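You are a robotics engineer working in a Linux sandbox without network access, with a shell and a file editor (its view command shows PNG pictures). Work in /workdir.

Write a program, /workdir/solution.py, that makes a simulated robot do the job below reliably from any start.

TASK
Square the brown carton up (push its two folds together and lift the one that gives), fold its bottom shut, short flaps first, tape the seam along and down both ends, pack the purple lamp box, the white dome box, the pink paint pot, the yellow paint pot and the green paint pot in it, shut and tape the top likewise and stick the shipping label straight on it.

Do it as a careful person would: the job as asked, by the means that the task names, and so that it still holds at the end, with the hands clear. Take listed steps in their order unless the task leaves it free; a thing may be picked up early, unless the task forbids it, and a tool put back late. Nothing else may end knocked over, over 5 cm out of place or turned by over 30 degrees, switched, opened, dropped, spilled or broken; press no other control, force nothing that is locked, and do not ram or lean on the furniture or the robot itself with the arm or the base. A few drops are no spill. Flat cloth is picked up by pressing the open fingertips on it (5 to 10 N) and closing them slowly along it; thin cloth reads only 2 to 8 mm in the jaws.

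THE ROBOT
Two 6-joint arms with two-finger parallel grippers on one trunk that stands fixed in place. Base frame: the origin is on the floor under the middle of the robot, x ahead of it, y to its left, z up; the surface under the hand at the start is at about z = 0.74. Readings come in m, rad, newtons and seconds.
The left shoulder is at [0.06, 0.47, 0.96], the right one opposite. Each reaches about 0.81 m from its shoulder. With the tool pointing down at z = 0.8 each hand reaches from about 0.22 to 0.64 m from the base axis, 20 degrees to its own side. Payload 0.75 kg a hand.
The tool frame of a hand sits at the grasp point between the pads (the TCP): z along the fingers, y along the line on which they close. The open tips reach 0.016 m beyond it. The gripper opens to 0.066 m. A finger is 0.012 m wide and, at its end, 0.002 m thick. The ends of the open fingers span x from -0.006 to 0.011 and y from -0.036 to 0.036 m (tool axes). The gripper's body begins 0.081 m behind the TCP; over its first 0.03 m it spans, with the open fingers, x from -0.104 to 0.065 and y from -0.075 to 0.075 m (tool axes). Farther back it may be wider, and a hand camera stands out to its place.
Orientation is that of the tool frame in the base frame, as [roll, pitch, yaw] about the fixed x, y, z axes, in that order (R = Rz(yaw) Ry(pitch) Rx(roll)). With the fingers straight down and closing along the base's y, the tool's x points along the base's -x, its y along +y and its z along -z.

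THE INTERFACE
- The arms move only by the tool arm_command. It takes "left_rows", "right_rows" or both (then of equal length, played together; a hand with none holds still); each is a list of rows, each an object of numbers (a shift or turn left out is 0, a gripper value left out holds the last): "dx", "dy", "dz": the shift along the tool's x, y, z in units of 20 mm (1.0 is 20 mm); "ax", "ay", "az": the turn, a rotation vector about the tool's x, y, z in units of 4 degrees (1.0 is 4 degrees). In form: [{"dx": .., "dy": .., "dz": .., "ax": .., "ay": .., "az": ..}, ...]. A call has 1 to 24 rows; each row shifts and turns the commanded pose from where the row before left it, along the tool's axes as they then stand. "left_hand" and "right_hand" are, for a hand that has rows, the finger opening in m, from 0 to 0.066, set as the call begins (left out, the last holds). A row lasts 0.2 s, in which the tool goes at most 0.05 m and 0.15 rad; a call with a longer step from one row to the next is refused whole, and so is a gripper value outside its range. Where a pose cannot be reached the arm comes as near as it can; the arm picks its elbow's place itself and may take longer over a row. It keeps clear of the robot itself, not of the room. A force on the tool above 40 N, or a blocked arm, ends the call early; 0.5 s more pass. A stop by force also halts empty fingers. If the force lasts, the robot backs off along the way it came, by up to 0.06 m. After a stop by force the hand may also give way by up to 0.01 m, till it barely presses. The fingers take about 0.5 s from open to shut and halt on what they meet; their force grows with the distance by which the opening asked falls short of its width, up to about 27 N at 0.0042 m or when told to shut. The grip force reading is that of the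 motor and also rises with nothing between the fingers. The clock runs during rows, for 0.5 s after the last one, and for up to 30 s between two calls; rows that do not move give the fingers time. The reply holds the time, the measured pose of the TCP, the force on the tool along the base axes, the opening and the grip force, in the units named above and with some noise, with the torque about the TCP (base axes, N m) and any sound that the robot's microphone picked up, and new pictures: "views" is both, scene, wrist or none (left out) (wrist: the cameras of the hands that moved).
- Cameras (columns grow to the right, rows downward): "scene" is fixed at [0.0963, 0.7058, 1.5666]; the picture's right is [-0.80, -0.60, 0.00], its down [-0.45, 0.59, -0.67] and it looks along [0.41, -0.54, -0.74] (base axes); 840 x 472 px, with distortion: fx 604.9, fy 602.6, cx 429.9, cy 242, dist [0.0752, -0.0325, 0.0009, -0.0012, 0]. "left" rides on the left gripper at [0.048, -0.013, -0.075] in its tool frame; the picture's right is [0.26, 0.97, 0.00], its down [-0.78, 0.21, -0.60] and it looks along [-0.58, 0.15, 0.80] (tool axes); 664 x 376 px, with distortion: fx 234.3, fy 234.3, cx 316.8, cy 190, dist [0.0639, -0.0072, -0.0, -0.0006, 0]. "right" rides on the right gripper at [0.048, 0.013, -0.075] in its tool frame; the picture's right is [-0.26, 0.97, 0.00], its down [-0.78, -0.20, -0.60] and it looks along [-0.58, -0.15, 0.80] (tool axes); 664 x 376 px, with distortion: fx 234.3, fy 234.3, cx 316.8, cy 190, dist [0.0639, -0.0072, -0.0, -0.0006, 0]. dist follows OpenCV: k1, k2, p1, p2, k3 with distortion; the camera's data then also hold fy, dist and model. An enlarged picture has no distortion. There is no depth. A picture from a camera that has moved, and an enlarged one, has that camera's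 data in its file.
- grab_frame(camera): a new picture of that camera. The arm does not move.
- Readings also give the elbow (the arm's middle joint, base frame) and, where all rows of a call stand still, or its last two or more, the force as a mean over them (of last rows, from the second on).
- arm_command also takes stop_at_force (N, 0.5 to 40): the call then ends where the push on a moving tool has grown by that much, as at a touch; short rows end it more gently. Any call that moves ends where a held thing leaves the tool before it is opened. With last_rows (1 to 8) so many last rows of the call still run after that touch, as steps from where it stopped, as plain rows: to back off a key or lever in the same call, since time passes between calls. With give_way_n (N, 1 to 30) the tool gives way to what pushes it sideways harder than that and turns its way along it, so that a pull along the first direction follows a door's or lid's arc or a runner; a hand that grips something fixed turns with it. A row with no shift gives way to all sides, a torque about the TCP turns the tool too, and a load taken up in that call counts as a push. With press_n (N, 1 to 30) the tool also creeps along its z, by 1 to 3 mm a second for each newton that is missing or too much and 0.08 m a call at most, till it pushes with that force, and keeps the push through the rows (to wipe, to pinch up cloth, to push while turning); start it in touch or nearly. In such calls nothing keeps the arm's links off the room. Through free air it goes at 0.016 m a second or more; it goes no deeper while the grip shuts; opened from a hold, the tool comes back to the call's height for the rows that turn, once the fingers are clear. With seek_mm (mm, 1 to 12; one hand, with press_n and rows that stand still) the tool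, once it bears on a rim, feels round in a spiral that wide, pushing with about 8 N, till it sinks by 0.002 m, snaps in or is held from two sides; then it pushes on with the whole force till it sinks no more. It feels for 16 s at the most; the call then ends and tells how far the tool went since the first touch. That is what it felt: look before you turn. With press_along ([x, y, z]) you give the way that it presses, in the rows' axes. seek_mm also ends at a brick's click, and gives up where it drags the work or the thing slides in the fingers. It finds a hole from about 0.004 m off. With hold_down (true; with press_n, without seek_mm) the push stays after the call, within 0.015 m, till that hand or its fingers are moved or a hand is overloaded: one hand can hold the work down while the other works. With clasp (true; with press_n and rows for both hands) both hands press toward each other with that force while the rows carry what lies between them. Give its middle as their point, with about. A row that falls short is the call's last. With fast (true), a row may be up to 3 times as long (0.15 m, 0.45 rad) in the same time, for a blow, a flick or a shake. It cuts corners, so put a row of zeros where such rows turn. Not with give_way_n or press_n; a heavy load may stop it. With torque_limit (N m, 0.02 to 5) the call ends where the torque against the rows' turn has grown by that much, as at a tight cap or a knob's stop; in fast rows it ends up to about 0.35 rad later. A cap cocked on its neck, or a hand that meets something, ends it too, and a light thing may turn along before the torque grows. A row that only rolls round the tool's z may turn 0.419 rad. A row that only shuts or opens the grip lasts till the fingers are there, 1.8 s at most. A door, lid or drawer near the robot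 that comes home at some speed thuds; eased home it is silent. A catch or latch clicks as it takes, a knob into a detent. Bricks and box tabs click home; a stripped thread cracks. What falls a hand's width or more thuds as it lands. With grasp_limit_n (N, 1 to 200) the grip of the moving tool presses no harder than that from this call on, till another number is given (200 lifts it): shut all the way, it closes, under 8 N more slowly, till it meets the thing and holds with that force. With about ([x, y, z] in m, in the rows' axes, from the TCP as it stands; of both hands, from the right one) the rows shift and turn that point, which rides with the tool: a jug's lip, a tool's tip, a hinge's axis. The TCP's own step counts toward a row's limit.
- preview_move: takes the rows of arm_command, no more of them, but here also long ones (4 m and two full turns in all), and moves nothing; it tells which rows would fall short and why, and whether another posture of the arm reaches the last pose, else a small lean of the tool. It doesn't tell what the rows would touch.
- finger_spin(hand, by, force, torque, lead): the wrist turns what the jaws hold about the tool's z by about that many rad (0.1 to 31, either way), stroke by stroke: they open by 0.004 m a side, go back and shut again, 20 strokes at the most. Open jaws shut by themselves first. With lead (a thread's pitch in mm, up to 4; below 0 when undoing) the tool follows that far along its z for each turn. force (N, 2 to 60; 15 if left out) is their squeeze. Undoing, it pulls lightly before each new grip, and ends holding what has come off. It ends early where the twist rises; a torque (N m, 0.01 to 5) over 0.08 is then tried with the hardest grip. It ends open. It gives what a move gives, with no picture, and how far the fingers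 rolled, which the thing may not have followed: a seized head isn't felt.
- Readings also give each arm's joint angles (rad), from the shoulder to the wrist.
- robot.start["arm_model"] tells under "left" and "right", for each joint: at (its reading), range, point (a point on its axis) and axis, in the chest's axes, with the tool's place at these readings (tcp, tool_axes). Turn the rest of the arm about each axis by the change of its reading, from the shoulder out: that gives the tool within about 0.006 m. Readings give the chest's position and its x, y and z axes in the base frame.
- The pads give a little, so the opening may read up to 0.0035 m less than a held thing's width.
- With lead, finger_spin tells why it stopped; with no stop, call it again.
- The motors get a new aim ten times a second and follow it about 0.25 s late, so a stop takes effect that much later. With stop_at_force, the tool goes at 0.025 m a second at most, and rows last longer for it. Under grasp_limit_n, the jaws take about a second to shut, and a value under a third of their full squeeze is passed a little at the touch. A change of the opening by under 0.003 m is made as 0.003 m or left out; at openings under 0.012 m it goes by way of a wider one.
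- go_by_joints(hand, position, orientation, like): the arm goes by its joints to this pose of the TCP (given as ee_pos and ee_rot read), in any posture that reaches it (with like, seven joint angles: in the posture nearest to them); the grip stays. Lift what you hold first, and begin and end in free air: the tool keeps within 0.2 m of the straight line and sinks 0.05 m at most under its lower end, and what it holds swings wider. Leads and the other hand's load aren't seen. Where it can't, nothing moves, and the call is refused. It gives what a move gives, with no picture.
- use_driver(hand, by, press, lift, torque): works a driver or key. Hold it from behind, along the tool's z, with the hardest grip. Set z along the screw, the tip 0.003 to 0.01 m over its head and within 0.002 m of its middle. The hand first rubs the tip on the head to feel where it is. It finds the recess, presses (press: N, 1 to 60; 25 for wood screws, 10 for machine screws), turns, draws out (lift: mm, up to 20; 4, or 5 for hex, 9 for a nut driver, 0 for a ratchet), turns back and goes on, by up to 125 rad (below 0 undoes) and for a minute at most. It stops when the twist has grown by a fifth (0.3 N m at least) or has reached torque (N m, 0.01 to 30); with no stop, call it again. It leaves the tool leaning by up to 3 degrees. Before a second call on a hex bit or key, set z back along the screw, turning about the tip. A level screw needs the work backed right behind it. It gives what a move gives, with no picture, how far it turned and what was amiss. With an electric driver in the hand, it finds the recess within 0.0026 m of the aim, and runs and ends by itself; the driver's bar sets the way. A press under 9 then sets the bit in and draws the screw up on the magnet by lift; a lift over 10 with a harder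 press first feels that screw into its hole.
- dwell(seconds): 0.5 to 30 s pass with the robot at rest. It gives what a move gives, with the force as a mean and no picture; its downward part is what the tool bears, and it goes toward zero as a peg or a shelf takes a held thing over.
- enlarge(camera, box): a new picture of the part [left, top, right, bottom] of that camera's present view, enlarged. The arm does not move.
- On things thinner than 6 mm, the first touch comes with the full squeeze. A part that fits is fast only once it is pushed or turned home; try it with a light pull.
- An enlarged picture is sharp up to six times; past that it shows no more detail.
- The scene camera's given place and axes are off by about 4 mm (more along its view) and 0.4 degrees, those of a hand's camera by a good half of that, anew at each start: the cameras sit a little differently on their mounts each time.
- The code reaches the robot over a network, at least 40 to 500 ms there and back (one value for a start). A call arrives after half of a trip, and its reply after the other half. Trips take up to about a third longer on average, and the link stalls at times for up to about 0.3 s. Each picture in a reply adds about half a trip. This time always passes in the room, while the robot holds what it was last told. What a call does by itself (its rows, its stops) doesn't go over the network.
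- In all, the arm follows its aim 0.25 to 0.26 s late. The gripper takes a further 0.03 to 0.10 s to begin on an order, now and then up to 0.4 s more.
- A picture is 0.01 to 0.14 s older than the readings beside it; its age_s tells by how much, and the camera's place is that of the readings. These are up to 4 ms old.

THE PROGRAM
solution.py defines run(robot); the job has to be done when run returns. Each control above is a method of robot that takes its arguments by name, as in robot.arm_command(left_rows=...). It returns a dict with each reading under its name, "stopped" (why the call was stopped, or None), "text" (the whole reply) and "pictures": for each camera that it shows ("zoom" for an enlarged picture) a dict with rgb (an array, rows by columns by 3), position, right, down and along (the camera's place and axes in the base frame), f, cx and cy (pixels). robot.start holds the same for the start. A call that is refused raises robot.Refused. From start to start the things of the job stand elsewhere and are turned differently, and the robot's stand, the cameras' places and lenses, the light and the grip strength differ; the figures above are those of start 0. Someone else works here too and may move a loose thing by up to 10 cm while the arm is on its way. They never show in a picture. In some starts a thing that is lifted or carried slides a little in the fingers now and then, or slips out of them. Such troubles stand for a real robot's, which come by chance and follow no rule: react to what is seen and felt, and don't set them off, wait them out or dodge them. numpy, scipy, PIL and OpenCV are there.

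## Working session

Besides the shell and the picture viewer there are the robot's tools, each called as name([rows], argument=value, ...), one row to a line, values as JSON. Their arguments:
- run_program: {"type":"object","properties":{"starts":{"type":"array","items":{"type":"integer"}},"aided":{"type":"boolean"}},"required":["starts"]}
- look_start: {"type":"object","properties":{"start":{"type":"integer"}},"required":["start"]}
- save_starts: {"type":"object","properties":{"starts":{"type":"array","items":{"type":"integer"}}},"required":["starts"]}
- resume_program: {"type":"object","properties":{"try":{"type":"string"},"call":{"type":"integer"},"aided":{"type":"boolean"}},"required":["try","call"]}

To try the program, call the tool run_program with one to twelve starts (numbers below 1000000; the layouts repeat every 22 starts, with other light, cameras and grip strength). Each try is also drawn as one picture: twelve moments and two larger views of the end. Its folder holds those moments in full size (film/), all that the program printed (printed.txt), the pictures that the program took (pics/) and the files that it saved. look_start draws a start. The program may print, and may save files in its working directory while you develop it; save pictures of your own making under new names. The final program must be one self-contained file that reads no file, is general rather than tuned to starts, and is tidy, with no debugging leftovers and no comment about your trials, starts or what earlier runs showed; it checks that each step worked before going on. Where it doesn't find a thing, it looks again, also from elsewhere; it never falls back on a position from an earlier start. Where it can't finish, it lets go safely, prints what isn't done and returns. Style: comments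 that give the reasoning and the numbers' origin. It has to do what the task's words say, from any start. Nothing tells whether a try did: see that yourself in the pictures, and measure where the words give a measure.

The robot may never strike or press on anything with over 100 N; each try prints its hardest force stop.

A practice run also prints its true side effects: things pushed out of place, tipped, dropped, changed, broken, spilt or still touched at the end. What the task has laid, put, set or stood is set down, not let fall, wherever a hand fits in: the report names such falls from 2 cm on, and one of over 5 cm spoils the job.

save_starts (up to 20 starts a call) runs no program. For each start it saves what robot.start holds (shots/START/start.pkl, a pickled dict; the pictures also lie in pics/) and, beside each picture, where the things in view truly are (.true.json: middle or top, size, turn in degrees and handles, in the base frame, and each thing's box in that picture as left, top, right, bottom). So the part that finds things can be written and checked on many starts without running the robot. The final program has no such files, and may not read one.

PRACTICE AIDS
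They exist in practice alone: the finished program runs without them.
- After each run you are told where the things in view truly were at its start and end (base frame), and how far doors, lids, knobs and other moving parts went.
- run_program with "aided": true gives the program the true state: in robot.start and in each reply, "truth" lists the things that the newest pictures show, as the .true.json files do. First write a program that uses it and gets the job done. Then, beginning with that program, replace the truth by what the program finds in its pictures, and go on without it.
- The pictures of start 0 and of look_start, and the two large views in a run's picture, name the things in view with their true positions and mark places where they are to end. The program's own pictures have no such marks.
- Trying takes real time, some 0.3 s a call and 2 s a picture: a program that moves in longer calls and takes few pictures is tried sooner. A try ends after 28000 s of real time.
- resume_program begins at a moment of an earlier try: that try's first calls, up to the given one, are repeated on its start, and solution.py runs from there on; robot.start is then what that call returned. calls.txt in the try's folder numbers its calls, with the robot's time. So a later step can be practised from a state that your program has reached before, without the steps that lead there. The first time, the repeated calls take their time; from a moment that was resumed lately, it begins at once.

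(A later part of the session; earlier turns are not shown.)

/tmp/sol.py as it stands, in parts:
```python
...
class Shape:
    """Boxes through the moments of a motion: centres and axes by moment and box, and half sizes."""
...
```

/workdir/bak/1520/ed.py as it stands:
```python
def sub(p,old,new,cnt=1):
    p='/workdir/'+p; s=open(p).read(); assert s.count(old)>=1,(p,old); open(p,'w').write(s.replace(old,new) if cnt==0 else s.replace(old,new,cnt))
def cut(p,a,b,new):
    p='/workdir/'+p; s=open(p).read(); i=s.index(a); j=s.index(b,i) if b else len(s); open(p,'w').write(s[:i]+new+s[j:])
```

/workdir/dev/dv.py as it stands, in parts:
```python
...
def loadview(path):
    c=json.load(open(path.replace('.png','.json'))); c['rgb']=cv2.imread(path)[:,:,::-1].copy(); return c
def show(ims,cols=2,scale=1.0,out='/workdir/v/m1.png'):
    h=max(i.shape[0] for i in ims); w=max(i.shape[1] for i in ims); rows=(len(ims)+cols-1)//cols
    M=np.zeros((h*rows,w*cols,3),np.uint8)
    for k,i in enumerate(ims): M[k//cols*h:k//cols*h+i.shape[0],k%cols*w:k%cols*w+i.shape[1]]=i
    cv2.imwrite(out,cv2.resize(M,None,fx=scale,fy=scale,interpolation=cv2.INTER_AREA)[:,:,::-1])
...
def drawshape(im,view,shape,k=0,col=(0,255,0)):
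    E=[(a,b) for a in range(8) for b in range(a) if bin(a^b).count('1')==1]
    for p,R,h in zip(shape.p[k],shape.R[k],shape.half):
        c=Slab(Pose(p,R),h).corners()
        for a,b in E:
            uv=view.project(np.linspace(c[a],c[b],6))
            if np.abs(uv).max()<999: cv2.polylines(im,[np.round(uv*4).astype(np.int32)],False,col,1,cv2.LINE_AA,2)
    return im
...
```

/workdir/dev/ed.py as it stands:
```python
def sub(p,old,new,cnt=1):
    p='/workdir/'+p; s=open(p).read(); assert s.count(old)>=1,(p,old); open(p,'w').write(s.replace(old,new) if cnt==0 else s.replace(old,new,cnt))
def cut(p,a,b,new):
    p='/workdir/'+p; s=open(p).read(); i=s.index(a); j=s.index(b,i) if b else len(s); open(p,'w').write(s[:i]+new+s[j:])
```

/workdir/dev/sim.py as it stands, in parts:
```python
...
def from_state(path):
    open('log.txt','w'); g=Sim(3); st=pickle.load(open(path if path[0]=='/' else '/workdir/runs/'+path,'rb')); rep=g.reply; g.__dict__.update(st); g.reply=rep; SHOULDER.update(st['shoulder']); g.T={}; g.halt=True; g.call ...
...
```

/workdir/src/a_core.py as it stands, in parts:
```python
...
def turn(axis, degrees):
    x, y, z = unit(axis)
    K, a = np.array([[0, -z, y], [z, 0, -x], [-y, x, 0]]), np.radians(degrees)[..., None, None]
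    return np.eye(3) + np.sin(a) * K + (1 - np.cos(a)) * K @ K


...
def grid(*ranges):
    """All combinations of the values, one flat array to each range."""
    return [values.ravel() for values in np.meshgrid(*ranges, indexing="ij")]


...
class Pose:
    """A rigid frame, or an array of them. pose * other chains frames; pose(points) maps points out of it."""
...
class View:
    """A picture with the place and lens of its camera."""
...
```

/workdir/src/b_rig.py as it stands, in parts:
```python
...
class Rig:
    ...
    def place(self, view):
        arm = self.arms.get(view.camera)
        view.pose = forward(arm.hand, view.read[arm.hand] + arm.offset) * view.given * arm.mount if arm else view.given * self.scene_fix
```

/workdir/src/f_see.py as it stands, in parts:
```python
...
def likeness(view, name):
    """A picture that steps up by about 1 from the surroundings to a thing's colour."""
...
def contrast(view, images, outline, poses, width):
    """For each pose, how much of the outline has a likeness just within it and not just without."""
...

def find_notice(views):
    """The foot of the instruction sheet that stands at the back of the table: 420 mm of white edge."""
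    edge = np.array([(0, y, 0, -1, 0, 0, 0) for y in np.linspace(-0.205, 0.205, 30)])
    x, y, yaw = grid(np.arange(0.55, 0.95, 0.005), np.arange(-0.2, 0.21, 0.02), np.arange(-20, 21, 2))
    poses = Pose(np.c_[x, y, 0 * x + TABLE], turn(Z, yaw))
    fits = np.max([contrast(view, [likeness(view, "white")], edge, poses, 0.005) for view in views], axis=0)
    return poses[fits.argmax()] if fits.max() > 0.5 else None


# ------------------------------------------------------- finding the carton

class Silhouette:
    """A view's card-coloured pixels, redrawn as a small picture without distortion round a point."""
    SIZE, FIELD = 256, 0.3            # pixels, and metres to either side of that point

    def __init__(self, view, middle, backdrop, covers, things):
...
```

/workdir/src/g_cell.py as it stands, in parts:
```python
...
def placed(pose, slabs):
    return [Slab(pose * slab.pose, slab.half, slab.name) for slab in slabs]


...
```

```bash
cd /workdir; cat src/m_label.py; cat dev/dv.py dev/full.py dev/r.sh dev/build.py dev/s.sh dev/l.sh
```

```text
# ---------------------------------------------------------------- the label

class Labelling(Taping):

    def plan_label(self):
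        """The left hand's grip on the label's free end, and its tracks to take the label and to lay it."""
        label, deck, found = self.things["label"], self.carton.deck, []
        on_feeder = self.gaps("left", self.obstacles("left", ["label"], other_arm=False), 0.03, tips=2)
        on_carton = self.gaps("left", self.obstacles("left", ["label"], other_arm=False), 0.002, tips=3)
        for tilt, skew, roll in zip(*grid([25, 32, 40], [-30, -15, 0, 15, 30], [0, 180])):
            R = turn(Z, skew) @ turn(X, -tilt) @ axes_zy(Y, Z) @ turn(Z, roll)
            grip = tip_at(vec(0, -0.057 + 0.017, 0), R)
            take = (label * grip)[None]
            x, y = grid([0.0, 0.02], [-0.043, 0.043])
            lay = deck * Pose(np.c_[x, y, 0 * x + 0.009], turn(Z, 90)) * grip
            try:
                _, pick, one = best_track(self.left, stack([take.shifted(-0.04 * label.R[:, 1]), take, take.shifted(Z * 0.06)]),
                                          lambda q, k: crowding(on_feeder(q), 0.001, 0.01))
                i, put, two = best_track(self.left, stack([lay.shifted(Z * 0.1), lay]), lambda q, k: crowding(on_carton(q), 0.0, 0.004),
                                         50 * x, near=pick[0])
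                found.append((one + two + (skew / 20) ** 2 + (tilt - 25) / 10, grip, pick, put, lay[i]))
                log("  label", tilt, skew, roll, round(one, 2), round(two, 2), x[i], y[i])
            except Trouble:
                pass
        if not found:
            raise Trouble("the label cannot be reached")
        return min(found, key=lambda f: f[0])[1:]

    def label(self):
        if "label" not in self.things:
            self.things["label"] = self.search("label", self.things["feeder"])
        grip, pick, put, lay = self.plan_label()
        deck, goal = self.carton.deck, lay * grip.inv()
        self.go("left", pick[0], 0.03)
        shift = self.see_thing("label", "left")
        ready, take = (shift * forward("left", q) for q in pick[:2])
        for pose in (ready, take):
            self.move(left=pose, speed=0.05)
            self.settle("left")
        self.grip("left", 0.0)
        self.held("left", "label", "gripped")
        inward = self.things.pop("label").R[:, 1]
        self.move(left=take.shifted(0.02 * Z - 0.01 * inward), speed=0.03)
        self.move(left=take.shifted(0.09 * Z - 0.03 * inward), speed=0.05)
        self.held("left", "label", "lifted")
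        self.left.load = [block((-38, 38), (-40, 57), (-60, 0), grip.inv())]
        self.go("left", put[0])
        self.left.load = []
        self.held("left", "label", "over")
        # The label is too thin to be felt, but it can be seen to have left its feeder.
        feeder = self.things["feeder"]
        seen = find_thing("label", [self.look("scene", Slab(feeder, (0.08, 0.09, 0.02)).corners())], feeder)
        if seen and seen.gap(feeder)[0] < 0.03:
            self.things["label"] = seen
            raise Trouble("the label is still on its feeder")
        self.save("over")
        # It hangs down by about 45 degrees: its far end touches first, and the rest is swung down about that end.
        arc = [lay.shifted(deck.R @ vec(0.097 * (np.cos(a) - 1), 0, 0.097 * np.sin(a) - 0.009 * a)) for a in np.radians([55, 46, 35, 25, 15, 7, 0])]
        self.move(left=arc[0], speed=0.06)
        self.settle("left")
        self.move(left=arc[1:], speed=0.04)
        self.held("left", "label", "laid")
        x, y, _ = deck.inv()(goal.p)
        self.press_on("right", deck, [(x - 0.035, y, 0)], 0.0, 8, self.sweep("left", self.left.q, 0.02), 0.03, self.carton)
        self.grip("left", 0.012)
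        self.move(left=lay.shifted(deck.R @ vec(0.04, 0, 0.004)), speed=0.03)
        self.move(left=lay.shifted(deck.R @ vec(0.06, 0, 0.055)), speed=0.06)
        self.park("left")
        for along in (0, 0.038):
            self.let_go("right")
            self.press_on("right", deck, [(x + along, y, 0)], 0.0, 8, [], 0.025, self.carton)
        self.let_go("right")
        self.park("right")
        self.held("left", "label", "stuck")
        expected = deck * Pose((x, y, 0.001), turn(Z, 90))
        seen = find_thing("label", [self.look("scene", Slab(deck, (0.14, 0.11, 0.01)).corners())], expected)
        log("label", seen and (np.round(deck.inv()(seen.p) * 1000), seen.gap(expected)))
        if not seen or seen.gap(expected)[0] > 0.04:
            raise Trouble("the label is not on the carton")
        self.packed["label"] = deck.inv() * seen
        if seen.gap(expected)[1] > 5:
            print(f"Not done well: the label is {seen.gap(expected)[1]:.0f} degrees askew.")
# development helpers: loads the source parts into one namespace
import glob, os, pickle, builtins, time, json
for _f in sorted(glob.glob('/workdir/src/*.py')): exec(compile(open(_f).read(),_f,'exec'))
np.set_printoptions(precision=4,suppress=True,linewidth=200)
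def log(*a):
    with open('log.txt','a') as f: builtins.print(*a,file=f)
SHORT={'brown carton':'C'}
class DevRig(Job):
    T={}
    def __init__(s,robot,state=None):
        s.T={}; s.n=0; s.track=[]
        for t in robot.start.get('truth') or []: s.T[t['name']]=t
        if state:
            st=pickle.load(open(state,'rb')); s.blank(); s.__dict__.update(st); s.robot=robot; SHOULDER.update(st.get('shoulder',{}))
            for a in s.arms.values():
                for k,v in Arm(a.hand).__dict__.items(): a.__dict__.setdefault(k,v)
            if isinstance(s.packed,list): s.packed={n:s.carton.deck.inv()*s.things.pop(n) for n in s.packed}
            if 'backdrop' not in st and hasattr(robot,'arm_command'): old_backdrop(s,os.path.dirname(state))
            if 'edge' not in st: s.bound_table(); s.set_bias()
        else: Job.__init__(s,robot)
    def set_bias(s):
        if 'brown carton' in s.T: s.bias=(s.carton.slabs()[0].pose.p-s.T['brown carton']['centre'])*[1,1,0]
    def call(s,name,**a):
        r=Rig.call(s,name,**a); s.n+=1
        for t in r.get('truth') or []: t['n']=s.n; s.T[t['name']]=t
        if 'left_ee_pos' in r:
            with open('rec.pkl','ab') as f: pickle.dump([(h,None,s.read_joints(h),s.arms[h].q-s.arms[h].offset,s.arms[h].drive,s.arms[h].weight,r[h+'_force'],r[h+'_wrist_torque'],s.n) for h in HANDS if s.arms[h].sent is not None],f)
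            extra=[l for l in r['text'].split('\n') if not l.startswith(('stops so far','left_','right_','clock','chest','left joints','right joints'))]
            if extra or r['stopped']: log('   call',s.n,r['stopped'],extra)
        return r
    def save(s,name):
        d={k:v for k,v in s.__dict__.items() if k not in('robot','views','track')}; d['shoulder']=dict(SHOULDER); d['reply']={k:v for k,v in s.reply.items() if k!='pictures'}
        pickle.dump(d,open(f'c{s.n}.pkl','wb')); log('SAVED',name,'after call',s.n)
    def rep(s,tag='',hands=HANDS):
        o=f"[{tag}] n={s.n} t={s.reply['clock']}"
        for h in hands:
            p=s.at(h); a=s.arms[h].aim
            o+=f"\n   {h[0]} p={np.round(p.p,3)} e={np.round((p.p-a.p)*1000).astype(int)} a={np.round(np.degrees(rotvec(p.R@a.R.T)),1)} F={np.round(s.reply[h+'_force']).astype(int)} w={s.reply[h+'_width']} eq={np.round(np.degrees(s.joints(h)-s.arms[h].q),1)} q={np.round(s.joints(h),2)}"
        log(o)
    def car(s,tag=''):
        o=f'   CARTON {tag} n={s.n}:'
        t=s.T.get('brown carton')
        if t: o+=f"{'' if t.get('n')==s.n else ' (old)'} c={t['centre']} yaw={t['yaw']} tilt={t['tilt']}"
        for n,t in sorted(s.T.items(),key=lambda kv:kv[0].split()[-2:][::-1]+[kv[0]]):
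            if 'now' in t and t.get('n')==s.n:
                w=n.split()[2:]; o+=f" {w[0][0].upper()}{w[1][0]}={t['now']:.0f}"
        log(o)
    def true_carton(s):
        t=s.T['brown carton']; P={k[13:]:v for k,v in s.T.items() if k.startswith('brown carton ') and 'pivot' in v}
        fresh={k:v for k,v in P.items() if v.get('n')==t.get('n')}
        x=rot_z(np.radians(t['yaw']+180))[:,0]
        z=[-np.array(v['axis']) if False else np.array(v['axis']) for k,v in fresh.items() if k.endswith('wall')]
        return t,fresh
def loadview(path):
    c=json.load(open(path.replace('.png','.json'))); c['rgb']=cv2.imread(path)[:,:,::-1].copy(); return c
def show(ims,cols=2,scale=1.0,out='/workdir/v/m1.png'):
    h=max(i.shape[0] for i in ims); w=max(i.shape[1] for i in ims); rows=(len(ims)+cols-1)//cols
    M=np.zeros((h*rows,w*cols,3),np.uint8)
    for k,i in enumerate(ims): M[k//cols*h:k//cols*h+i.shape[0],k%cols*w:k%cols*w+i.shape[1]]=i
    cv2.imwrite(out,cv2.resize(M,None,fx=scale,fy=scale,interpolation=cv2.INTER_AREA)[:,:,::-1])
def dots(im,uv,col=(0,255,0),r=1):
    for p in uv:
        if np.all(np.abs(p)<3000): cv2.circle(im,(int(round(p[0]*4)),int(round(p[1]*4))),int(r*4),col,-1,cv2.LINE_AA,2)
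    return im
def tipped(p,R,tip=(0.004,0,0.016)): return Pose(np.array(p,float)-R@np.array(tip,float),R)
def snap(g,c=(0.47,0.03,0.83),r=(0.2,0.27,0.12)): return g.look('scene',Slab(Pose(c),r).corners())
def gunlog(g,tag=''):
    t=g.T['red tape gun']; p=g.at('right').inv()
    c=p(t['centre']); h=p(t['handles'][0])
    log(f"   GUN {tag} n={g.n}/{t['n']} c={t['centre']} yaw={t['yaw']} tilt={t['tilt']} in tool: c={np.round(c*1000)} h={np.round(h*1000)} w={g.opening('right')} ff={g.reply['right_finger_force']} F={np.round(g.reply['right_force'],1)} T={g.reply['right_wrist_torque']}",[k for k in t if k not in('name','centre','size','yaw','tilt','foot_top_z','handles','n')])
TIPC=vec(0.0045,0,0.016)
def touch(point,R,push,opening=0.0,depth=0.0):
    "tool pose whose tip's foremost corner touches the plane through point (push = direction into it)"
    push=unit(push); back=0.0055*abs(R[:,0]@push)+(opening/2+0.002)*abs(R[:,1]@push)
    return Pose(np.array(point,float)+push*(depth-back)-R@TIPC,R)
def tcarton(g):
    "centre frame of the tube from the truth: x along long wall, z toward top flaps"
    T={k[13:]:v for k,v in g.T.items() if k.startswith('brown carton ') and v.get('n')==g.n and 'pivot' in v}
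    return T
def parts(g):
    for k,v in sorted(tcarton(g).items()): log('      ',k,v['centre'],v['axis'],v['now'])
def reach(hand,*poses):
    for P in poses: builtins.print(hand,np.round(P.p,3),np.round(P.R[:,2],2),[np.round(q,2) for q in postures(hand,P)])
def swing(hand,a,b,point,n=12,arc=0.0):
    "wrist joints go straight from a to b while the tool-fixed point goes straight"
    pa,pb=forward(hand,a)(point),forward(hand,b)(point); out=[]; q=a.copy()
    for t in np.arange(1,n+1)/n:
        q=np.r_[q[:3],(a+(b-a)*t)[3:]]; goal=pa+(pb-pa)*t+Z*arc*np.sin(np.pi*t)
        for _ in range(8):
            P,ax,pt=chain(hand,q); p=P(point); J=np.cross(ax[:3],p-pt[:3]).T
            q[:3]+=np.clip(np.linalg.solve(J,goal-p),-0.2,0.2)
        out.append(q.copy())
    return out

def settle(g,hand,n=2):
    arm=g.arms[hand]
    for _ in range(n):
        arm.trim=arm.trim+(arm.q-g.joints(hand))*0.9; g.play({hand:[arm.q]*2})
def drawshape(im,view,shape,k=0,col=(0,255,0)):
    E=[(a,b) for a in range(8) for b in range(a) if bin(a^b).count('1')==1]
    for p,R,h in zip(shape.p[k],shape.R[k],shape.half):
        c=Slab(Pose(p,R),h).corners()
        for a,b in E:
            uv=view.project(np.linspace(c[a],c[b],6))
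            if np.abs(uv).max()<999: cv2.polylines(im,[np.round(uv*4).astype(np.int32)],False,col,1,cv2.LINE_AA,2)
    return im
NAMES={'lamp':'purple lamp box','dome':'white dome box','pink':'pink paint pot','yellow':'yellow paint pot','green':'green paint pot','feeder':'label feeder','label':'shipping label'}
def things_from_truth(g):
    for k,n in list(NAMES.items())+[('gun',n) for n in g.T if 'tape gun' in n]:
        if n in g.T and k!='feeder': t=g.T[n]; g.things[k]=Pose(t['centre'],turn(Z,t['yaw']))
def carton_from_truth(g):
    "fits the carton's frame to the true places of its parts; flaps that are not listed keep their angle"
    n=max(v.get('n',0) for k,v in g.T.items() if k.startswith('brown carton'))
    P={k[13:]:v for k,v in g.T.items() if k.startswith('brown carton ') and 'pivot' in v and v.get('n',0)==n}
    C=Carton(Pose(),g.carton.opened,g.carton.flaps)
    for k,v in P.items():
        w=k.split()
        if w[1]=='wall': C.opened=v['now'] if w[0]!='back' else 180-v['now']
        else: C.flaps[w[0],1 if w[1]=='top' else -1]=v['now']
    S={s.name:s for s in C.slabs()}; a=[]; b=[]
    for k,v in P.items():
        w=k.split(); e={'wall':0,'top':1,'bottom':-1}[w[1]]
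        a.append(S[w[0],e].pose.p); b.append(v['centre'])
        if e: a.append(C.flap(w[0],e)[0].p); b.append(v['pivot'])
    if g.T['brown carton'].get('n',0)==n: a.append(S['front',0].pose.p); b.append(g.T['brown carton']['centre'])
    a,b=np.array(a),np.array(b); R=Rotation.align_vectors(b-b.mean(0),a-a.mean(0))[0].as_matrix()
    C.pose=Pose(b.mean(0)-R@a.mean(0),R); return C
def _see(g,*a,**k):
    g.carton=carton_from_truth(g); things_from_truth(g); m=g.carton.middle
    log('   truth carton',np.round(m.p,4),'x',np.round(m.R[:,0],3),'z',np.round(m.R[:,2],3),g.carton.opened)
def _saw(g,view,sil,c):
    free=[(w,c.end_up) for w in LONG_WALLS] if c.stands else []
    pickle.dump(([view],g.carton,free,c,g.T,g.n,[sil]),open(f'see{g.n:03d}.pkl','wb'))
    o=f'   SAW n={g.n} d={sil.disagreement(c):.3f} moved={g.carton.middle.gap(c.middle)[0]*1000:.0f} mid={np.round(c.middle.p,3)} open={c.opened:.1f} '+' '.join(f'{k[0][0]}{k[1]}={c.flaps[k]:.0f}' for k in free)
    try:
        t=carton_from_truth(g); b=getattr(g,'bias',np.zeros(3)); o+=f' | err={np.round((c.middle.p-t.middle.p-b)*1000,1)} {np.round(np.degrees(rotvec(c.pose.R@t.pose.R.T)),1)} true open={t.opened:.0f} '+' '.join(f'{t.flaps[k]:.0f}' for k in free)
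    except Exception as e: o+=' no truth'
    log(o)
def _sawt(g,name,seen):
    t=truth_of(g,name) if g.T else None; b=getattr(g,'bias',np.zeros(3))
    log('   SAW',name,g.n,seen and np.round((seen.p-g.things[name].p)*1000,1),'err',seen and t and (np.round((seen.p-t.p-b)*1000,1),round((seen.gap(t)[1]+2)%SYMMETRY[name]-2,1)))
DevRig.saw=_saw; DevRig.saw_thing=_sawt
def _note(g,tag): g.rep(tag); g.car()
DevRig.note=_note
def roll(g,tag):
    H=g.at('right')*g.gun_held; G=g.carton.deck.inv()*H; b=getattr(g,'bias',np.zeros(3))
    t=g.T['red tape gun']; c=H.inv()(t['centre']+b); d=H.inv()(t['handles'][0]+b)-c
    pry=np.degrees(np.arctan2(-d[1],-d[0]))-10.7; dr=np.degrees(np.arctan2(d[2],-d[0]))
    true=G*Pose(c,turn(Z,pry)@turn(Y,dr))
    log(f"  {np.round(np.array(tag)*[1000,1000,1,1,1]).astype(int)} n={g.n} roller={np.round(G(ROLLER)*1000).astype(int)} true={np.round(true(ROLLER)*1000).astype(int)} pitch={np.degrees(np.arctan2(G.R[2,0],-G.R[0,0])):.0f} pry={pry:.0f} dr={dr:.0f} c={np.round(c*1000).astype(int)} t6={g.bears('right')[5]:.2f} w={g.opening('right')*1000:.1f} ff={g.reply['right_finger_force']:.0f} C={np.round(np.array(g.T['brown carton']['centre'][:2])*1000).astype(int)}")
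def gq(g,x,z,pitch,ang=0,f=0,near=None):
    q=g.right.solve(g.gun_on_deck(np.array(x),z,pitch)*g.gun_held.inv(),near)
    return g.right.pressing(q,-f*(g.carton.deck.R@vec(np.sin(np.radians(ang)),0,np.cos(np.radians(ang)))),g.gun_held(ROLLER))
def rolls(g,stops,speed=0.03,spin=15,hold=1):
    stops=np.array([g.last_stop]+list(stops),float); out=[]; q=g.right.q
    for a,b in zip(stops,stops[1:]):
        n=int(np.max(np.abs(b-a)[:3]/(0.012,0.012,5)))+1
        for x,z,p,fx,fz in np.linspace(a,b,n+1)[1:]:
            q=g.right.solve(g.gun_on_deck(np.array(x),z,p)*g.gun_held.inv(),q)
            out.append(g.right.pressing(q,g.carton.deck.R@vec(fx,0,fz),g.gun_held(ROLLER)))
    g.last_stop=stops[-1]; g.move(right=out,speed=speed,spin=spin,hold=hold); roll(g,np.round(stops[-1],3))
    return (g.carton.deck.inv()*g.at('right')*g.gun_held)(ROLLER)
def gunsweep(g,stops):
    out=[]; q=g.right.q
    for x,z,p in stops:
        q=g.right.solve(g.gun_on_deck(np.array(x),z,p)*g.gun_held.inv(),q); s=Shape.arm('right',q,0.022,g.right.load)
        out+=[Slab(Pose(p,R),h) for p,R,h in zip(s.p[0],s.R[0],s.half)]
    return out

def guarded(f):
    import traceback
    def run(robot):
        try: f(robot)
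        except Exception: log(traceback.format_exc()); builtins.print('EXC',traceback.format_exc().splitlines()[-1])
    return run
def truth_of(g,k):
    t=g.T.get(NAMES.get(k,'red tape gun')); return t and Pose(t['centre'],turn(Z,t['yaw']))

def _sawr(g,name,seen):
    t=truth_of(g,name) if g.T else None; b=getattr(g,'bias',np.zeros(3)); last=g.things[name]
    if not seen or last.gap(seen)[0]>0.006 or (t and np.linalg.norm((t.p-last.p+b)[:2])>0.007):
        log('   ROUND',name,g.n,'moved',seen and np.round((seen.p-last.p)*1000),'true',t and np.round((t.p+b-last.p)*1000))
def _held(g,hand,name,tag):
    if name=='gun' and 'red tape gun' in g.T: return droop(g,tag)
    t=g.T.get(NAMES.get(name,'red tape gun')); b=getattr(g,'bias',np.zeros(3))
    if t: log(f"   HELD {name} {tag} n={g.n}/{t.get('n')} w={g.opening(hand)} in tool={np.round(g.at(hand).inv()(t['centre']+b)*1000)} tilt={t.get('tilt')} yaw={t['yaw']}"+(f" deck={np.round(g.carton.deck.inv()(t['centre']+b)*1000)}" if tag in('placed','laid','stuck') else ''))
def _trouble(g,e):
    import traceback
    log('TROUBLE',g.n,e,' '.join(f'{f.name}:{f.lineno}' for f in traceback.extract_tb(e.__traceback__)[1:])); g.note('trouble')
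    if getattr(g,'halt',False): raise RuntimeError(str(e))
DevRig.saw_round=_sawr; DevRig.held=_held; DevRig.trouble=_trouble
def work(g,first=0,last=99):
    for k,st in list(enumerate(g.steps()))[first:last]:
        g.k=k; t0=time.process_time(); log(f'=== {k} {st[1].__name__}',*st[2:],'n',g.n,'clock',g.reply['clock']); g.attempt(*st[1:])
    g.look_round(); g.save('end'); log('DONE',g.reply['clock'],'cpu',time.process_time())
def droop(g,tag=''):
    t=g.T['red tape gun']; p=(g.at('right')*GUN_GRIP.inv()).inv(); b=getattr(g,'bias',np.zeros(3))
    c=p(t['centre']+b); h=p(t['handles'][0]+b); d=h-c
    log(f"   DROOP {tag} n={g.n}/{t['n']} t={g.reply['clock']} {np.degrees(np.arctan2(d[2],-d[0])):.1f} yaw {np.degrees(np.arctan2(-d[1],-d[0])):.1f} c={np.round(c*1000)} h={np.round(h*1000)} tilt={t['tilt']} w={g.opening('right')} ff={g.reply['right_finger_force']} model={np.round(np.degrees(rotvec((GUN_GRIP*g.gun_held).R)),1)}")
def old_backdrop(g,d):
    st=d.split('start')[1]; d=[x for x in sorted(glob.glob(f'/workdir/runs/*_start{st}'))[::-1] if glob.glob(x+'/pics/00[56]_scene.png') and glob.glob(x+'/see02*.pkl')][0]
    v=View(loadview(sorted(glob.glob(d+'/pics/00[56]_scene.png'))[0])); v.camera='scene'; g.place(v)
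    keep=g.carton; g.carton=pickle.load(open(sorted(glob.glob(d+'/see02*.pkl'))[0],'rb'))[1]; g.paint_out(v); g.carton=keep
def _sawp(g,name,seen):
    t=truth_of(g,name) if g.T else None; b=getattr(g,'bias',np.zeros(3)); o=f'   PACKED {name} n={g.n} seen={bool(seen)} at={np.round(g.packed[name].p[:2]*1000)} jut={g.jut(name)*1000:.0f}'
    if t:
        try:
            d=carton_from_truth(g).deck.inv()*t; o+=f" true={np.round(d.p*1000)} ({g.T[NAMES[name]].get('n')}) tilt={g.T[NAMES[name]].get('tilt')}"
        except Exception: pass
    log(o)
DevRig.saw_packed=_sawp
import sys; sys.path.insert(0,'/workdir/dev')
from dv import *
@guarded
def run(robot):
    g=DevRig(robot)
    g.survey(); g.set_bias(); log('bias',g.bias,g.edge); work(g)
#!/bin/bash
# r.sh RUN CALL FIRST [LAST] [HALT]: solution.py = resume script
cat > /workdir/solution.py <<F
import sys; sys.path.insert(0,'/workdir/dev')
from dv import *
@guarded
def run(robot):
    g=DevRig(robot,'/workdir/runs/$1/c$2.pkl'); g.halt=${5:-True}
    work(g,$3,${4:-99})
F
# src/*.py -> one tidy file, without the development calls
import ast,glob,re,sys
src=open('/workdir/src/0_head.txt').read()+''.join(open(f).read() for f in sorted(glob.glob('/workdir/src/*.py')))
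DEV={'note','save','saw','saw_thing','saw_round','saw_packed','held','trouble'}
def dev(e):
    if isinstance(e,ast.IfExp): return dev(e.body)
    if not isinstance(e,ast.Call): return False
    f=e.func
    return (isinstance(f,ast.Name) and f.id in('log','roll')) or (isinstance(f,ast.Attribute) and f.attr in DEV and getattr(f.value,'id','')=='self')
drop=set()
for n in ast.walk(ast.parse(src)):
    if isinstance(n,ast.Expr) and dev(n.value): drop|=set(range(n.lineno,n.end_lineno+1))
out=''.join(l for i,l in enumerate(src.splitlines(True),1) if i not in drop)
out=out.replace('        self.blank()\n\n    def blank(self):\n','').replace('            self.views = views\n','')
ast.parse(out); open(sys.argv[1] if sys.argv[1:] else '/workdir/solution.py','w').write(out); print(out.count('\n'),'lines')
#!/bin/bash
# one-screen summary of runs: s.sh 070
cd /workdir; for R in runs/$1_*; do echo "## $R $(grep '^===' $R/log.txt | tail -1) $(grep '^DONE' $R/log.txt | cut -c1-22) $(grep '^label' $R/log.txt | sed 's/np.float64//g; s/array//g' | cut -c1-70)"; awk '/^===/{s=$2" "$3} /^TROUBLE|Error|^dv\./{print "   ["s"]",$0}' $R/log.txt | sed 's/np.float64//g' | cut -c1-${W:-170} | uniq | head -${N:-6}; done
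#!/bin/bash
# compact log of a run (default: newest)
cd /workdir; R=${1:-$(ls -d runs/* | tail -1)}; echo $R $(date +%T)
sed 's/ eq=.*//; s/ a=\[[^]]*\]//; s/np.float64//g; s/array//g' $R/log.txt | grep -v '^  carry\|^  turn\|^  label\|^lay ' | cut -c1-${W:-170}
```

```bash
cd /workdir; cat dev/t_g.py; cat dev/t_pk.py dev/t_pk2.py; sed -n 1,80p dev/sim.py; ls shots | head -50; ls runs/092_start34 | head -50; ls runs/092_start34/pics | head -40
```

```text
from sim import *
g=from_state(sys.argv[1]); gun=g.things['gun']; print(gun.p,np.degrees(np.arctan2(gun.R[1,0],gun.R[0,0])),{n:np.round(p.p,3) for n,p in g.things.items() if n in('lamp','dome')},g.carton.middle.p)
g.gun_held=GUN_GRIP.inv()
for drop in ([],['lamp'],['dome'],['notice'],['carton']):
    keep=dict(g.things),g.carton
    for d in drop: g.things.pop(d,None)
    if drop==['carton']: g.carton=None
    try: g.plan_gun(gun); print(drop,open('log.txt').readlines()[-1].strip())
    except Trouble as e: print(drop,e)
    g.things,g.carton=keep
n=g.things['notice']; print('notice',n.p,np.degrees(np.arctan2(n.R[1,0],n.R[0,0])))
keep=g.things.pop('notice'); track,way=g.plan_gun(gun); N=placed(keep,PARTS['notice'])
print('bare',np.round(g.gaps('right',N,0.04,())(track)*1000),'laden',np.round(g.gaps('right',N,0.04,placed(g.gun_held,GUN))(track)*1000))
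print('gun alone',Shape.of(placed(gun,GUN)).gaps(Shape.of(N)))
from sim import *
import glob
open('log.txt','w'); g=Sim(3); st=pickle.load(open(sys.argv[1],'rb')); rep=g.reply; g.__dict__.update(st); g.reply=rep; SHOULDER.update(st['shoulder']); g.T={}; g.call('x')
name=sys.argv[2]; self=g
(x, y), way_down, yaw = SLOTS[name]; deck=g.carton.deck
print(deck.p, g.long_flaps(), {n:np.round(p.p*1000) for n,p in g.packed.items()}, g.things[name].p)
goals = (deck * Pose((x / 1000, y / 1000, FLOOR + SIZES[name][2] / 2000), turn(Z, yaw)))[None]; aside=deck.R @ vec(*np.subtract(way_down, (x, y)), 0) / 1000
width, height = np.array(SIZES[name][1:]) / 1000
spins = Pose(R=turn(Z, np.arange(0, 360, SYMMETRY[name])))
which, spin = grid(np.arange(len(goals.p)), np.arange(len(spins.p)))
picks, places = self.things[name] * spins, goals[which] * spins[spin]
for hand in HANDS:
    arm, others = self.arms[hand], self.obstacles(hand, [name], other_arm=False)
    fingers, body = (self.gaps(hand, others, width + 0.006, tips=tips) for tips in (0, len(FINGER)))
    for lean in range(-40,41,10):
        grip, opening = tip_at(Z * (height / 2 - GRIP_DEPTH), turn(Y, lean) @ DOWN), min(width + 0.01, OPEN)
        take, put, empty = picks * grip, places * grip, self.gaps(hand, others, opening, tips=1)
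        a=all_tracks(arm, stack([take.shifted(Z * 0.06), take]), lambda q, k: crowding(empty(q), 0.001, 0.012))[1]
        S=stack([put.shifted(aside + Z * up) for up in (self.headroom(), 0.04, 0)] + [put])
        q,b=all_tracks(arm,S,lambda q,k:0*q[:,0]); ok=np.isfinite(b)
        o=f'{hand} {lean} pick {a.min():.1f} reach {ok.sum()}'
        if ok.any():
            F=np.array([fingers(t).min() for t in q[ok]])*1000; B=np.array([body(t).min() for t in q[ok]])*1000
            k=np.argmax(np.minimum(F+5,B-2)); o+=f' best F={F[k]:.0f} B={B[k]:.0f} spin={np.nonzero(ok)[0][k]*10}  maxB={B.max():.0f}'
        print(o)
from sim import *
open('log.txt','w'); g=Sim(3); self=g
for x0,dy,dyaw,fl in ((0.39,0,0,-42),(0.43,0,0,-42),(0.40,0.015,5,-38),(0.38,-0.015,-5,-38)):
  g.carton=upright_carton(x0,-0.01+dy,np.radians(138+dyaw),1).folded({('front',1):fl,('back',1):fl}); g.packed={}; deck=g.carton.deck; o=f'{x0} {dy} {dyaw}'
  for name in ITEMS:
    (x, y), way_down, yaw = SLOTS[name]
    goals = (deck * Pose((x / 1000, y / 1000, FLOOR + SIZES[name][2] / 2000), turn(Z, yaw)))[None]; aside=deck.R @ vec(*np.subtract(way_down, (x, y)), 0) / 1000
    try:
        hand,opening,grip,pick,place=g.plan_carry(name,goals,0,aside,range(-40,41,10)); w=SIZES[name][1]/1000+0.006
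        F=g.gaps(hand,g.carton.slabs(),w)(place).min(); G=g.gaps(hand,g.room+g.contents(),w)(place).min(); B=g.gaps(hand,g.carton.slabs(),w,tips=7)(place).min()
        R=deck.R.T@forward(hand,place[-1]).R
        o+=f'\n   {name} {hand} F={F*1000:.0f} G={G*1000:.0f} B={B*1000:.0f} strain={strain(g.arms[hand],place).max():.1f} close={np.degrees(np.arctan2(R[1,1],R[0,1]))%180:.0f} z={np.round(R[:,2],2)}'
    except Trouble as e: o+=f'\n   {name} {e}'
    g.packed[name]=deck.inv()*goals[0]
  print(o,flush=True)
# the job with no robot: arms go where they are told, things are where they are believed
import sys,os; sys.path.insert(0,'/workdir/dev'); os.makedirs('/tmp/dry',exist_ok=True); os.chdir('/tmp/dry')
import dv
from dv import *
LAY=pickle.load(open('/workdir/st/layouts.pkl','rb'))
class Sim(DevRig):
    def __init__(s,k):
        L=LAY[k]; s.T={}; s.heard=''; s.n=0; s.rows=0; s.trail=[]; s.halt=True; s.arms={h:Arm(h) for h in HANDS}; s.left,s.right=s.arms['left'],s.arms['right']
        s.scene=View({**L['eye'],'rgb':np.zeros((472,840,3),np.uint8)}); s.scene_fix=Pose(); s.blank(); s.reply={'clock':0}
        s.rests={h:s.resting(h) for h in HANDS}
        for h,a in s.arms.items(): a.q=s.rests[h]; a.sent=a.aim; a.width=OPEN
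        s.call('x'); s.things={n:Pose(*p) for n,p in L['things'].items()}; s.carton=flat_carton(*L['flat']); s.bound_table()
    def call(s,name,**a):
        for h in HANDS:
            s.reply[h+'_joint angles']=np.insert(s.arms[h].q,2,0); s.reply[h+'_width']=s.arms[h].width; s.reply[h+'_force']=0
        s.rows+=len(a.get('left_rows',a.get('right_rows',[]))); s.n+=1; s.reply.update(stopped=None,text=''); s.heard+='rip'+(' snap' if getattr(s,'stop',None) and s.stop[3]<0 and s.stop[2]<-50 else ''); return s.reply
    def note(s,*a): pass
    def save(s,*a): pass
    def see_carton(s,*a,**k): pass
    def held(s,*a): pass
    def has(s,*a): return True
    def pinches(s,*a): pass
    def see_gun(s,*a,**k): pass
    def pry(s): return getattr(s,'PRY',25) if s.stop[0]>0.125 and s.levered<0 and (s.stop[3] or s.stop[2]<-43 and s.stop[1]<-0.02) else 0
    def feel_table(s,*a): return dict.fromkeys(HANDS,0.0)
    def look_round(s): [s.park(h) for h in HANDS]
    def bear(s,*a,**k): return (Squaring.bear(s,*a,**k),0.41-0.01*(a[0][-1][0]==21))[1]
    def play(s,tracks,*a,**k):
        for h,t in tracks.items(): s.trail+=[(getattr(s,'k',0),h,q,s.arms[h].width,s.arms[h].load) for q in t[::2]]
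        return Rig.play(s,tracks,*a,**k)
    def at(s,hand): return forward(hand,getattr(s,'rest_on',{}).get(hand,s.joints(hand)))
    def see_thing(s,*a,**k): return Pose()
    def look(s,*a,**k): pass
dv.likeness=lambda *a:None
dv.contrast=lambda v,i,o,poses,w:1-np.linalg.norm(poses.p-poses.p.mean(0),axis=1)
dv.snap=dv.roll=lambda *a,**k:None
dv.find_thing=lambda n,v,last=None:last if n=="label" and last.p[2]>0.83 else None
Arm.pressing=lambda s,q,*a:q
def plot(g,extra=(),txt=''):
    im=np.full((300,520,3),255,np.uint8); P=lambda p:(int((0.7-p[1])*370),int((0.9-p[0])*370))
    for x in np.arange(0.2,0.81,0.1): cv2.line(im,P((x,-0.7)),P((x,0.7)),(225,225,225),1)
    for y in np.arange(-0.6,0.61,0.1): cv2.line(im,P((0.1,y)),P((0.9,y)),(225,225,225) if abs(y)>.01 else (150,150,150),1)
    cv2.line(im,P((g.edge,-0.7)),P((g.edge,0.7)),(255,150,150),1)
    def draw(slabs,col):
        for b in slabs: cv2.polylines(im,[cv2.convexHull(np.array([P(c) for c in b.corners()]))],True,col,1)
    for slabs,col in extra: draw(slabs,col)
    C={'pink':(255,100,160),'yellow':(220,190,0),'green':(0,150,0),'lamp':(130,0,200),'dome':(0,150,200),'gun':(255,0,0)}
    for n,p in g.things.items(): draw(placed(p,PARTS[n]),C.get(n,(0,0,0)))
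    draw(g.carton.slabs(),(170,120,60)); cv2.putText(im,txt,(5,20),0,0.55,(0,0,0),1); cv2.rectangle(im,(0,0),(519,299),(0,0,0)); return im
def from_state(path):
    open('log.txt','w'); g=Sim(3); st=pickle.load(open(path if path[0]=='/' else '/workdir/runs/'+path,'rb')); rep=g.reply; g.__dict__.update(st); g.reply=rep; SHOULDER.update(st['shoulder']); g.T={}; g.halt=True; g.call('x'); return g
def tail(*keys): print(''.join(l[:200].rstrip()+'\n' for l in open('log.txt') if l.strip().startswith(keys)),end='')
0
1
10
11
12
13
14
15
16
17
18
19
2
3
4
5
6
7
8
9
c105.pkl
c119.pkl
c138.pkl
c155.pkl
c165.pkl
c175.pkl
c185.pkl
c195.pkl
c28.pkl
c64.pkl
c73.pkl
calls.txt
film
film.png
log.txt
pics
printed.txt
rec.pkl
see026.pkl
see067.pkl
see070.pkl
see073.pkl
see079.pkl
see102.pkl
see103.pkl
see108.pkl
see117.pkl
see124.pkl
see136.pkl
see144.pkl
see153.pkl
see157.pkl
see163.pkl
see167.pkl
see173.pkl
see177.pkl
see183.pkl
see187.pkl
see193.pkl
see197.pkl
solution.py
000_left.json
000_left.png
000_right.json
000_right.png
000_scene.json
000_scene.png
004_scene.json
004_scene.png
005_zoom.json
005_zoom.png
006_zoom.json
006_zoom.png
007_zoom.json
007_zoom.png
008_left.json
008_left.png
009_left.json
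009_left.png
011_left.json
011_left.png
012_left.json
012_left.png
013_left.json
013_left.png
015_left.json
015_left.png
016_left.json
016_left.png
018_left.json
018_left.png
021_right.json
021_right.png
022_right.json
022_right.png
023_right.json
023_right.png
025_right.json
025_right.png
026_right.json
026_right.png
```

```bash
cd /workdir/dev; cat > t_n.py <<'E'
from sim import *
g=from_state('092_start34/c175.pkl')
ims=[]
for f in ('004_scene','006_zoom','007_zoom'):
    v=View(loadview(f'/workdir/runs/092_start34/pics/{f}.png')); v.camera='scene'; g.place(v)
    im=v.rgb.copy()
    drawshape(im,v,Shape.of(placed(g.things['notice'],PARTS['notice'])))
    drawshape(im,v,Shape.of(placed(g.things['gun'],GUN)),col=(255,0,255))
    ims.append(im); print(im.shape)
show(ims,2,1.0)
E
python t_n.py; grep -i "notice\|sheet\|instruction" /workdir/runs/092_start34/printed.txt | head; python - <<'E'
import json
print([t['name'] for t in json.load(open('/workdir/shots/12/pics/000_scene.true.json'))] if True else 0)
E
```

```text
(472, 840, 3)
(475, 840, 3)
(475, 840, 3)Traceback (most recent call last):
  File "<stdin>", line 2, in <module>
TypeError: string indices must be integers, not 'str'
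```

View /workdir/v/m1.png

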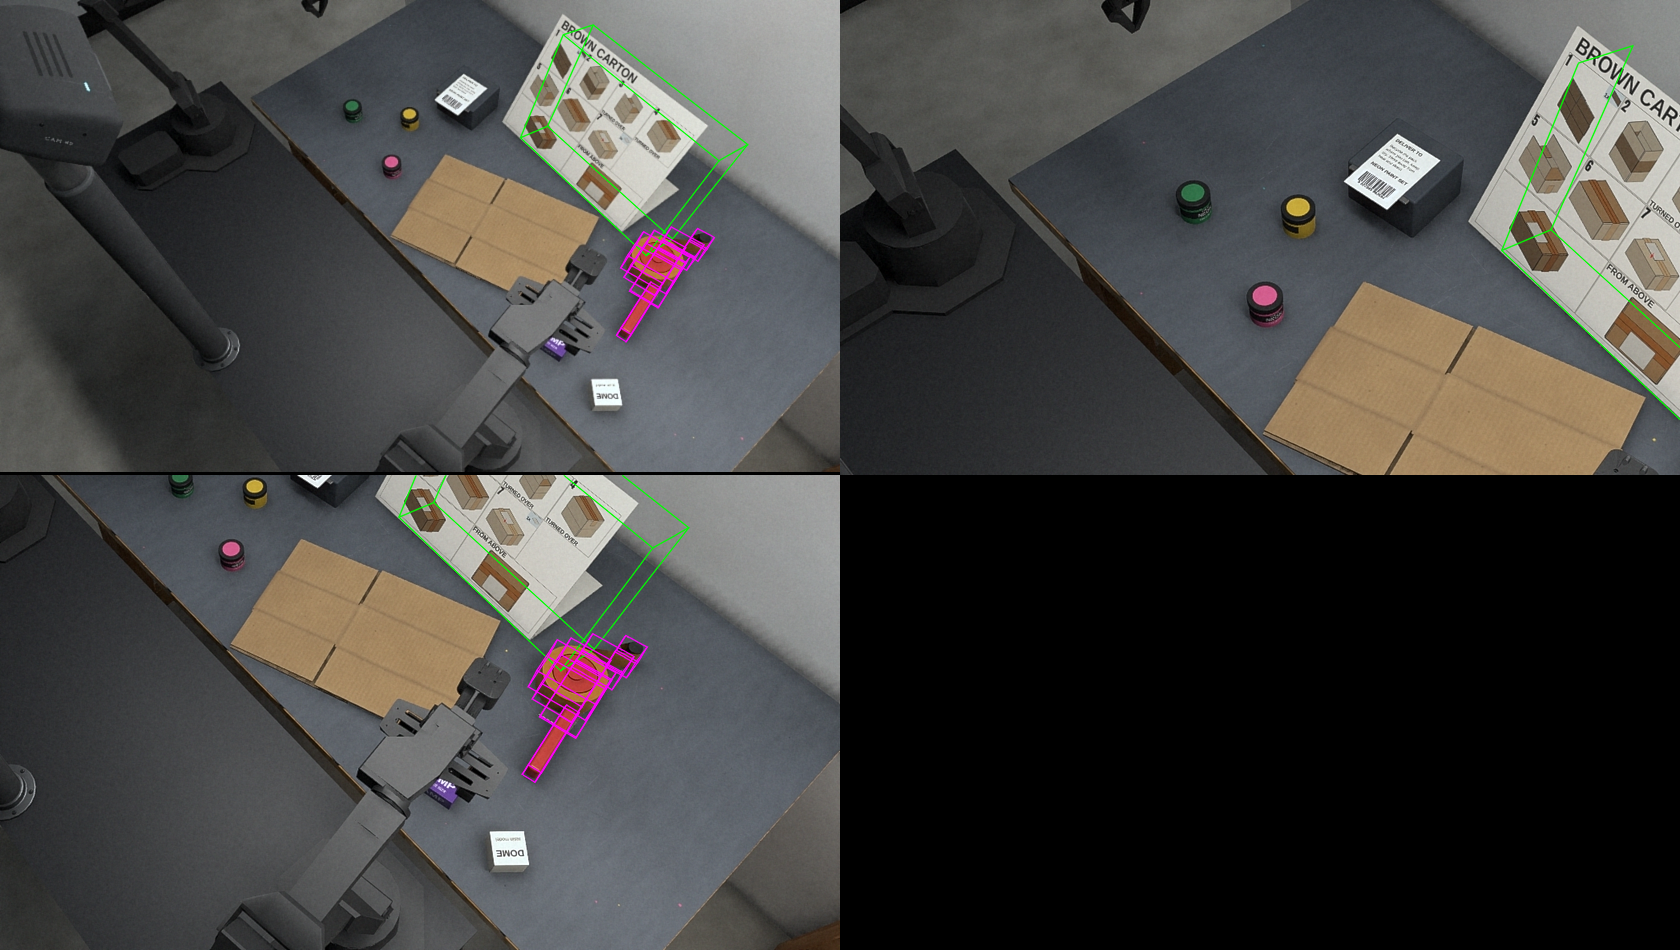

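```bash
cd /workdir/dev; python - <<'E'
from ed import *
cut('src/f_see.py','def find_notice','# ------------------------------------------------------- finding the carton','''def find_notice(views):
    """The foot of the instruction sheet at the back of the table: white, 420 mm wide, leaning back by 15 degrees."""
    foot = np.array([(0, y, 0, -1, 0, 0, 0) for y in np.linspace(-0.205, 0.205, 30)])
    sides = np.array([(0.26 * up, k * 0.21, 0.97 * up, 0, k, 0, 0) for k in (-1, 1) for up in np.linspace(0.01, 0.12, 8)])
    x, y, yaw = grid(np.arange(0.55, 0.95, 0.005), np.arange(-0.2, 0.21, 0.04), np.arange(-20, 21, 2))
    poses, images = Pose(np.c_[x, y, 0 * x + TABLE], turn(Z, yaw)), [[likeness(view, "white")] for view in views]
    fits = np.max([contrast(view, image, foot, poses, 0.005) for view, image in zip(views, images)], axis=0)
    if fits.max() < 0.5:
        return None
    # The foot gives the line that it stands on, and the sides its place along that line.
    poses = poses[fits.argmax()] * Pose(np.outer(np.arange(-0.2, 0.2, 0.004), Y))
    return poses[np.argmax(sum(contrast(view, image, np.r_[foot, sides, sides], poses, 0.008) for view, image in zip(views, images)))]


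''')
E
cat > t_n.py <<'E'
from sim import *
ims=[]
for d in sorted(glob.glob('/workdir/runs/092_*'))+sorted(glob.glob('/workdir/runs/084_*')):
    c=sorted(glob.glob(d+'/c*.pkl'),key=lambda f:int(f.split('/c')[-1][:-4]))
    if not c: continue
    g=from_state(c[0]); vs=[]
    for f in sorted(glob.glob(d+'/pics/00[4-7]_*.png')):
        if 'scene' in f or 'zoom' in f:
            v=View(loadview(f)); v.camera='scene'; g.place(v); vs.append(v)
    vs=[vs[0]]+vs[2:]
    n=find_notice(vs); o=g.things['notice']; print(d[-12:],n.p,o.p)
    im=vs[0].rgb.copy(); drawshape(im,vs[0],Shape.of(placed(n,PARTS['notice']))); ims.append(im)
show(ims[:12],3,0.65)
E
python t_n.py
```

```text
/092_start20 [ 0.7486 -0.0038  0.74  ] [ 0.835 -0.     0.74 ]
/092_start21 [ 0.7486 -0.0038  0.74  ] [0.755 0.12  0.74 ]
/092_start30 [ 0.7486 -0.0038  0.74  ] [0.735 0.02  0.74 ]
/092_start32 [ 0.7486 -0.0038  0.74  ] [ 0.765 -0.1    0.74 ]
/092_start34 [ 0.7486 -0.0038  0.74  ] [ 0.655 -0.18   0.74 ]
/092_start35 [ 0.7486 -0.0038  0.74  ] [ 0.705 -0.02   0.74 ]
/092_start36 [ 0.7486 -0.0038  0.74  ] [ 0.79 -0.06  0.74]
/092_start37 [ 0.7486 -0.0038  0.74  ] [0.735 0.06  0.74 ]
/084_start22 [ 0.7486 -0.0038  0.74  ] [ 0.7  -0.    0.74]
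/084_start24 [ 0.7486 -0.0038  0.74  ] [ 0.74 -0.06  0.74]
/084_start29 [ 0.7486 -0.0038  0.74  ] [0.75 0.08 0.74]
/084_start30 [ 0.7486 -0.0038  0.74  ] [0.735 0.02  0.74 ]
/084_start31 [ 0.7486 -0.0038  0.74  ] [ 0.69 -0.02  0.74]
/084_start32 [ 0.7486 -0.0038  0.74  ] [ 0.765 -0.1    0.74 ]
/084_start34 [ 0.7486 -0.0038  0.74  ] [ 0.655 -0.18   0.74 ]
/084_start35 [ 0.7486 -0.0038  0.74  ] [ 0.705 -0.02   0.74 ]
```

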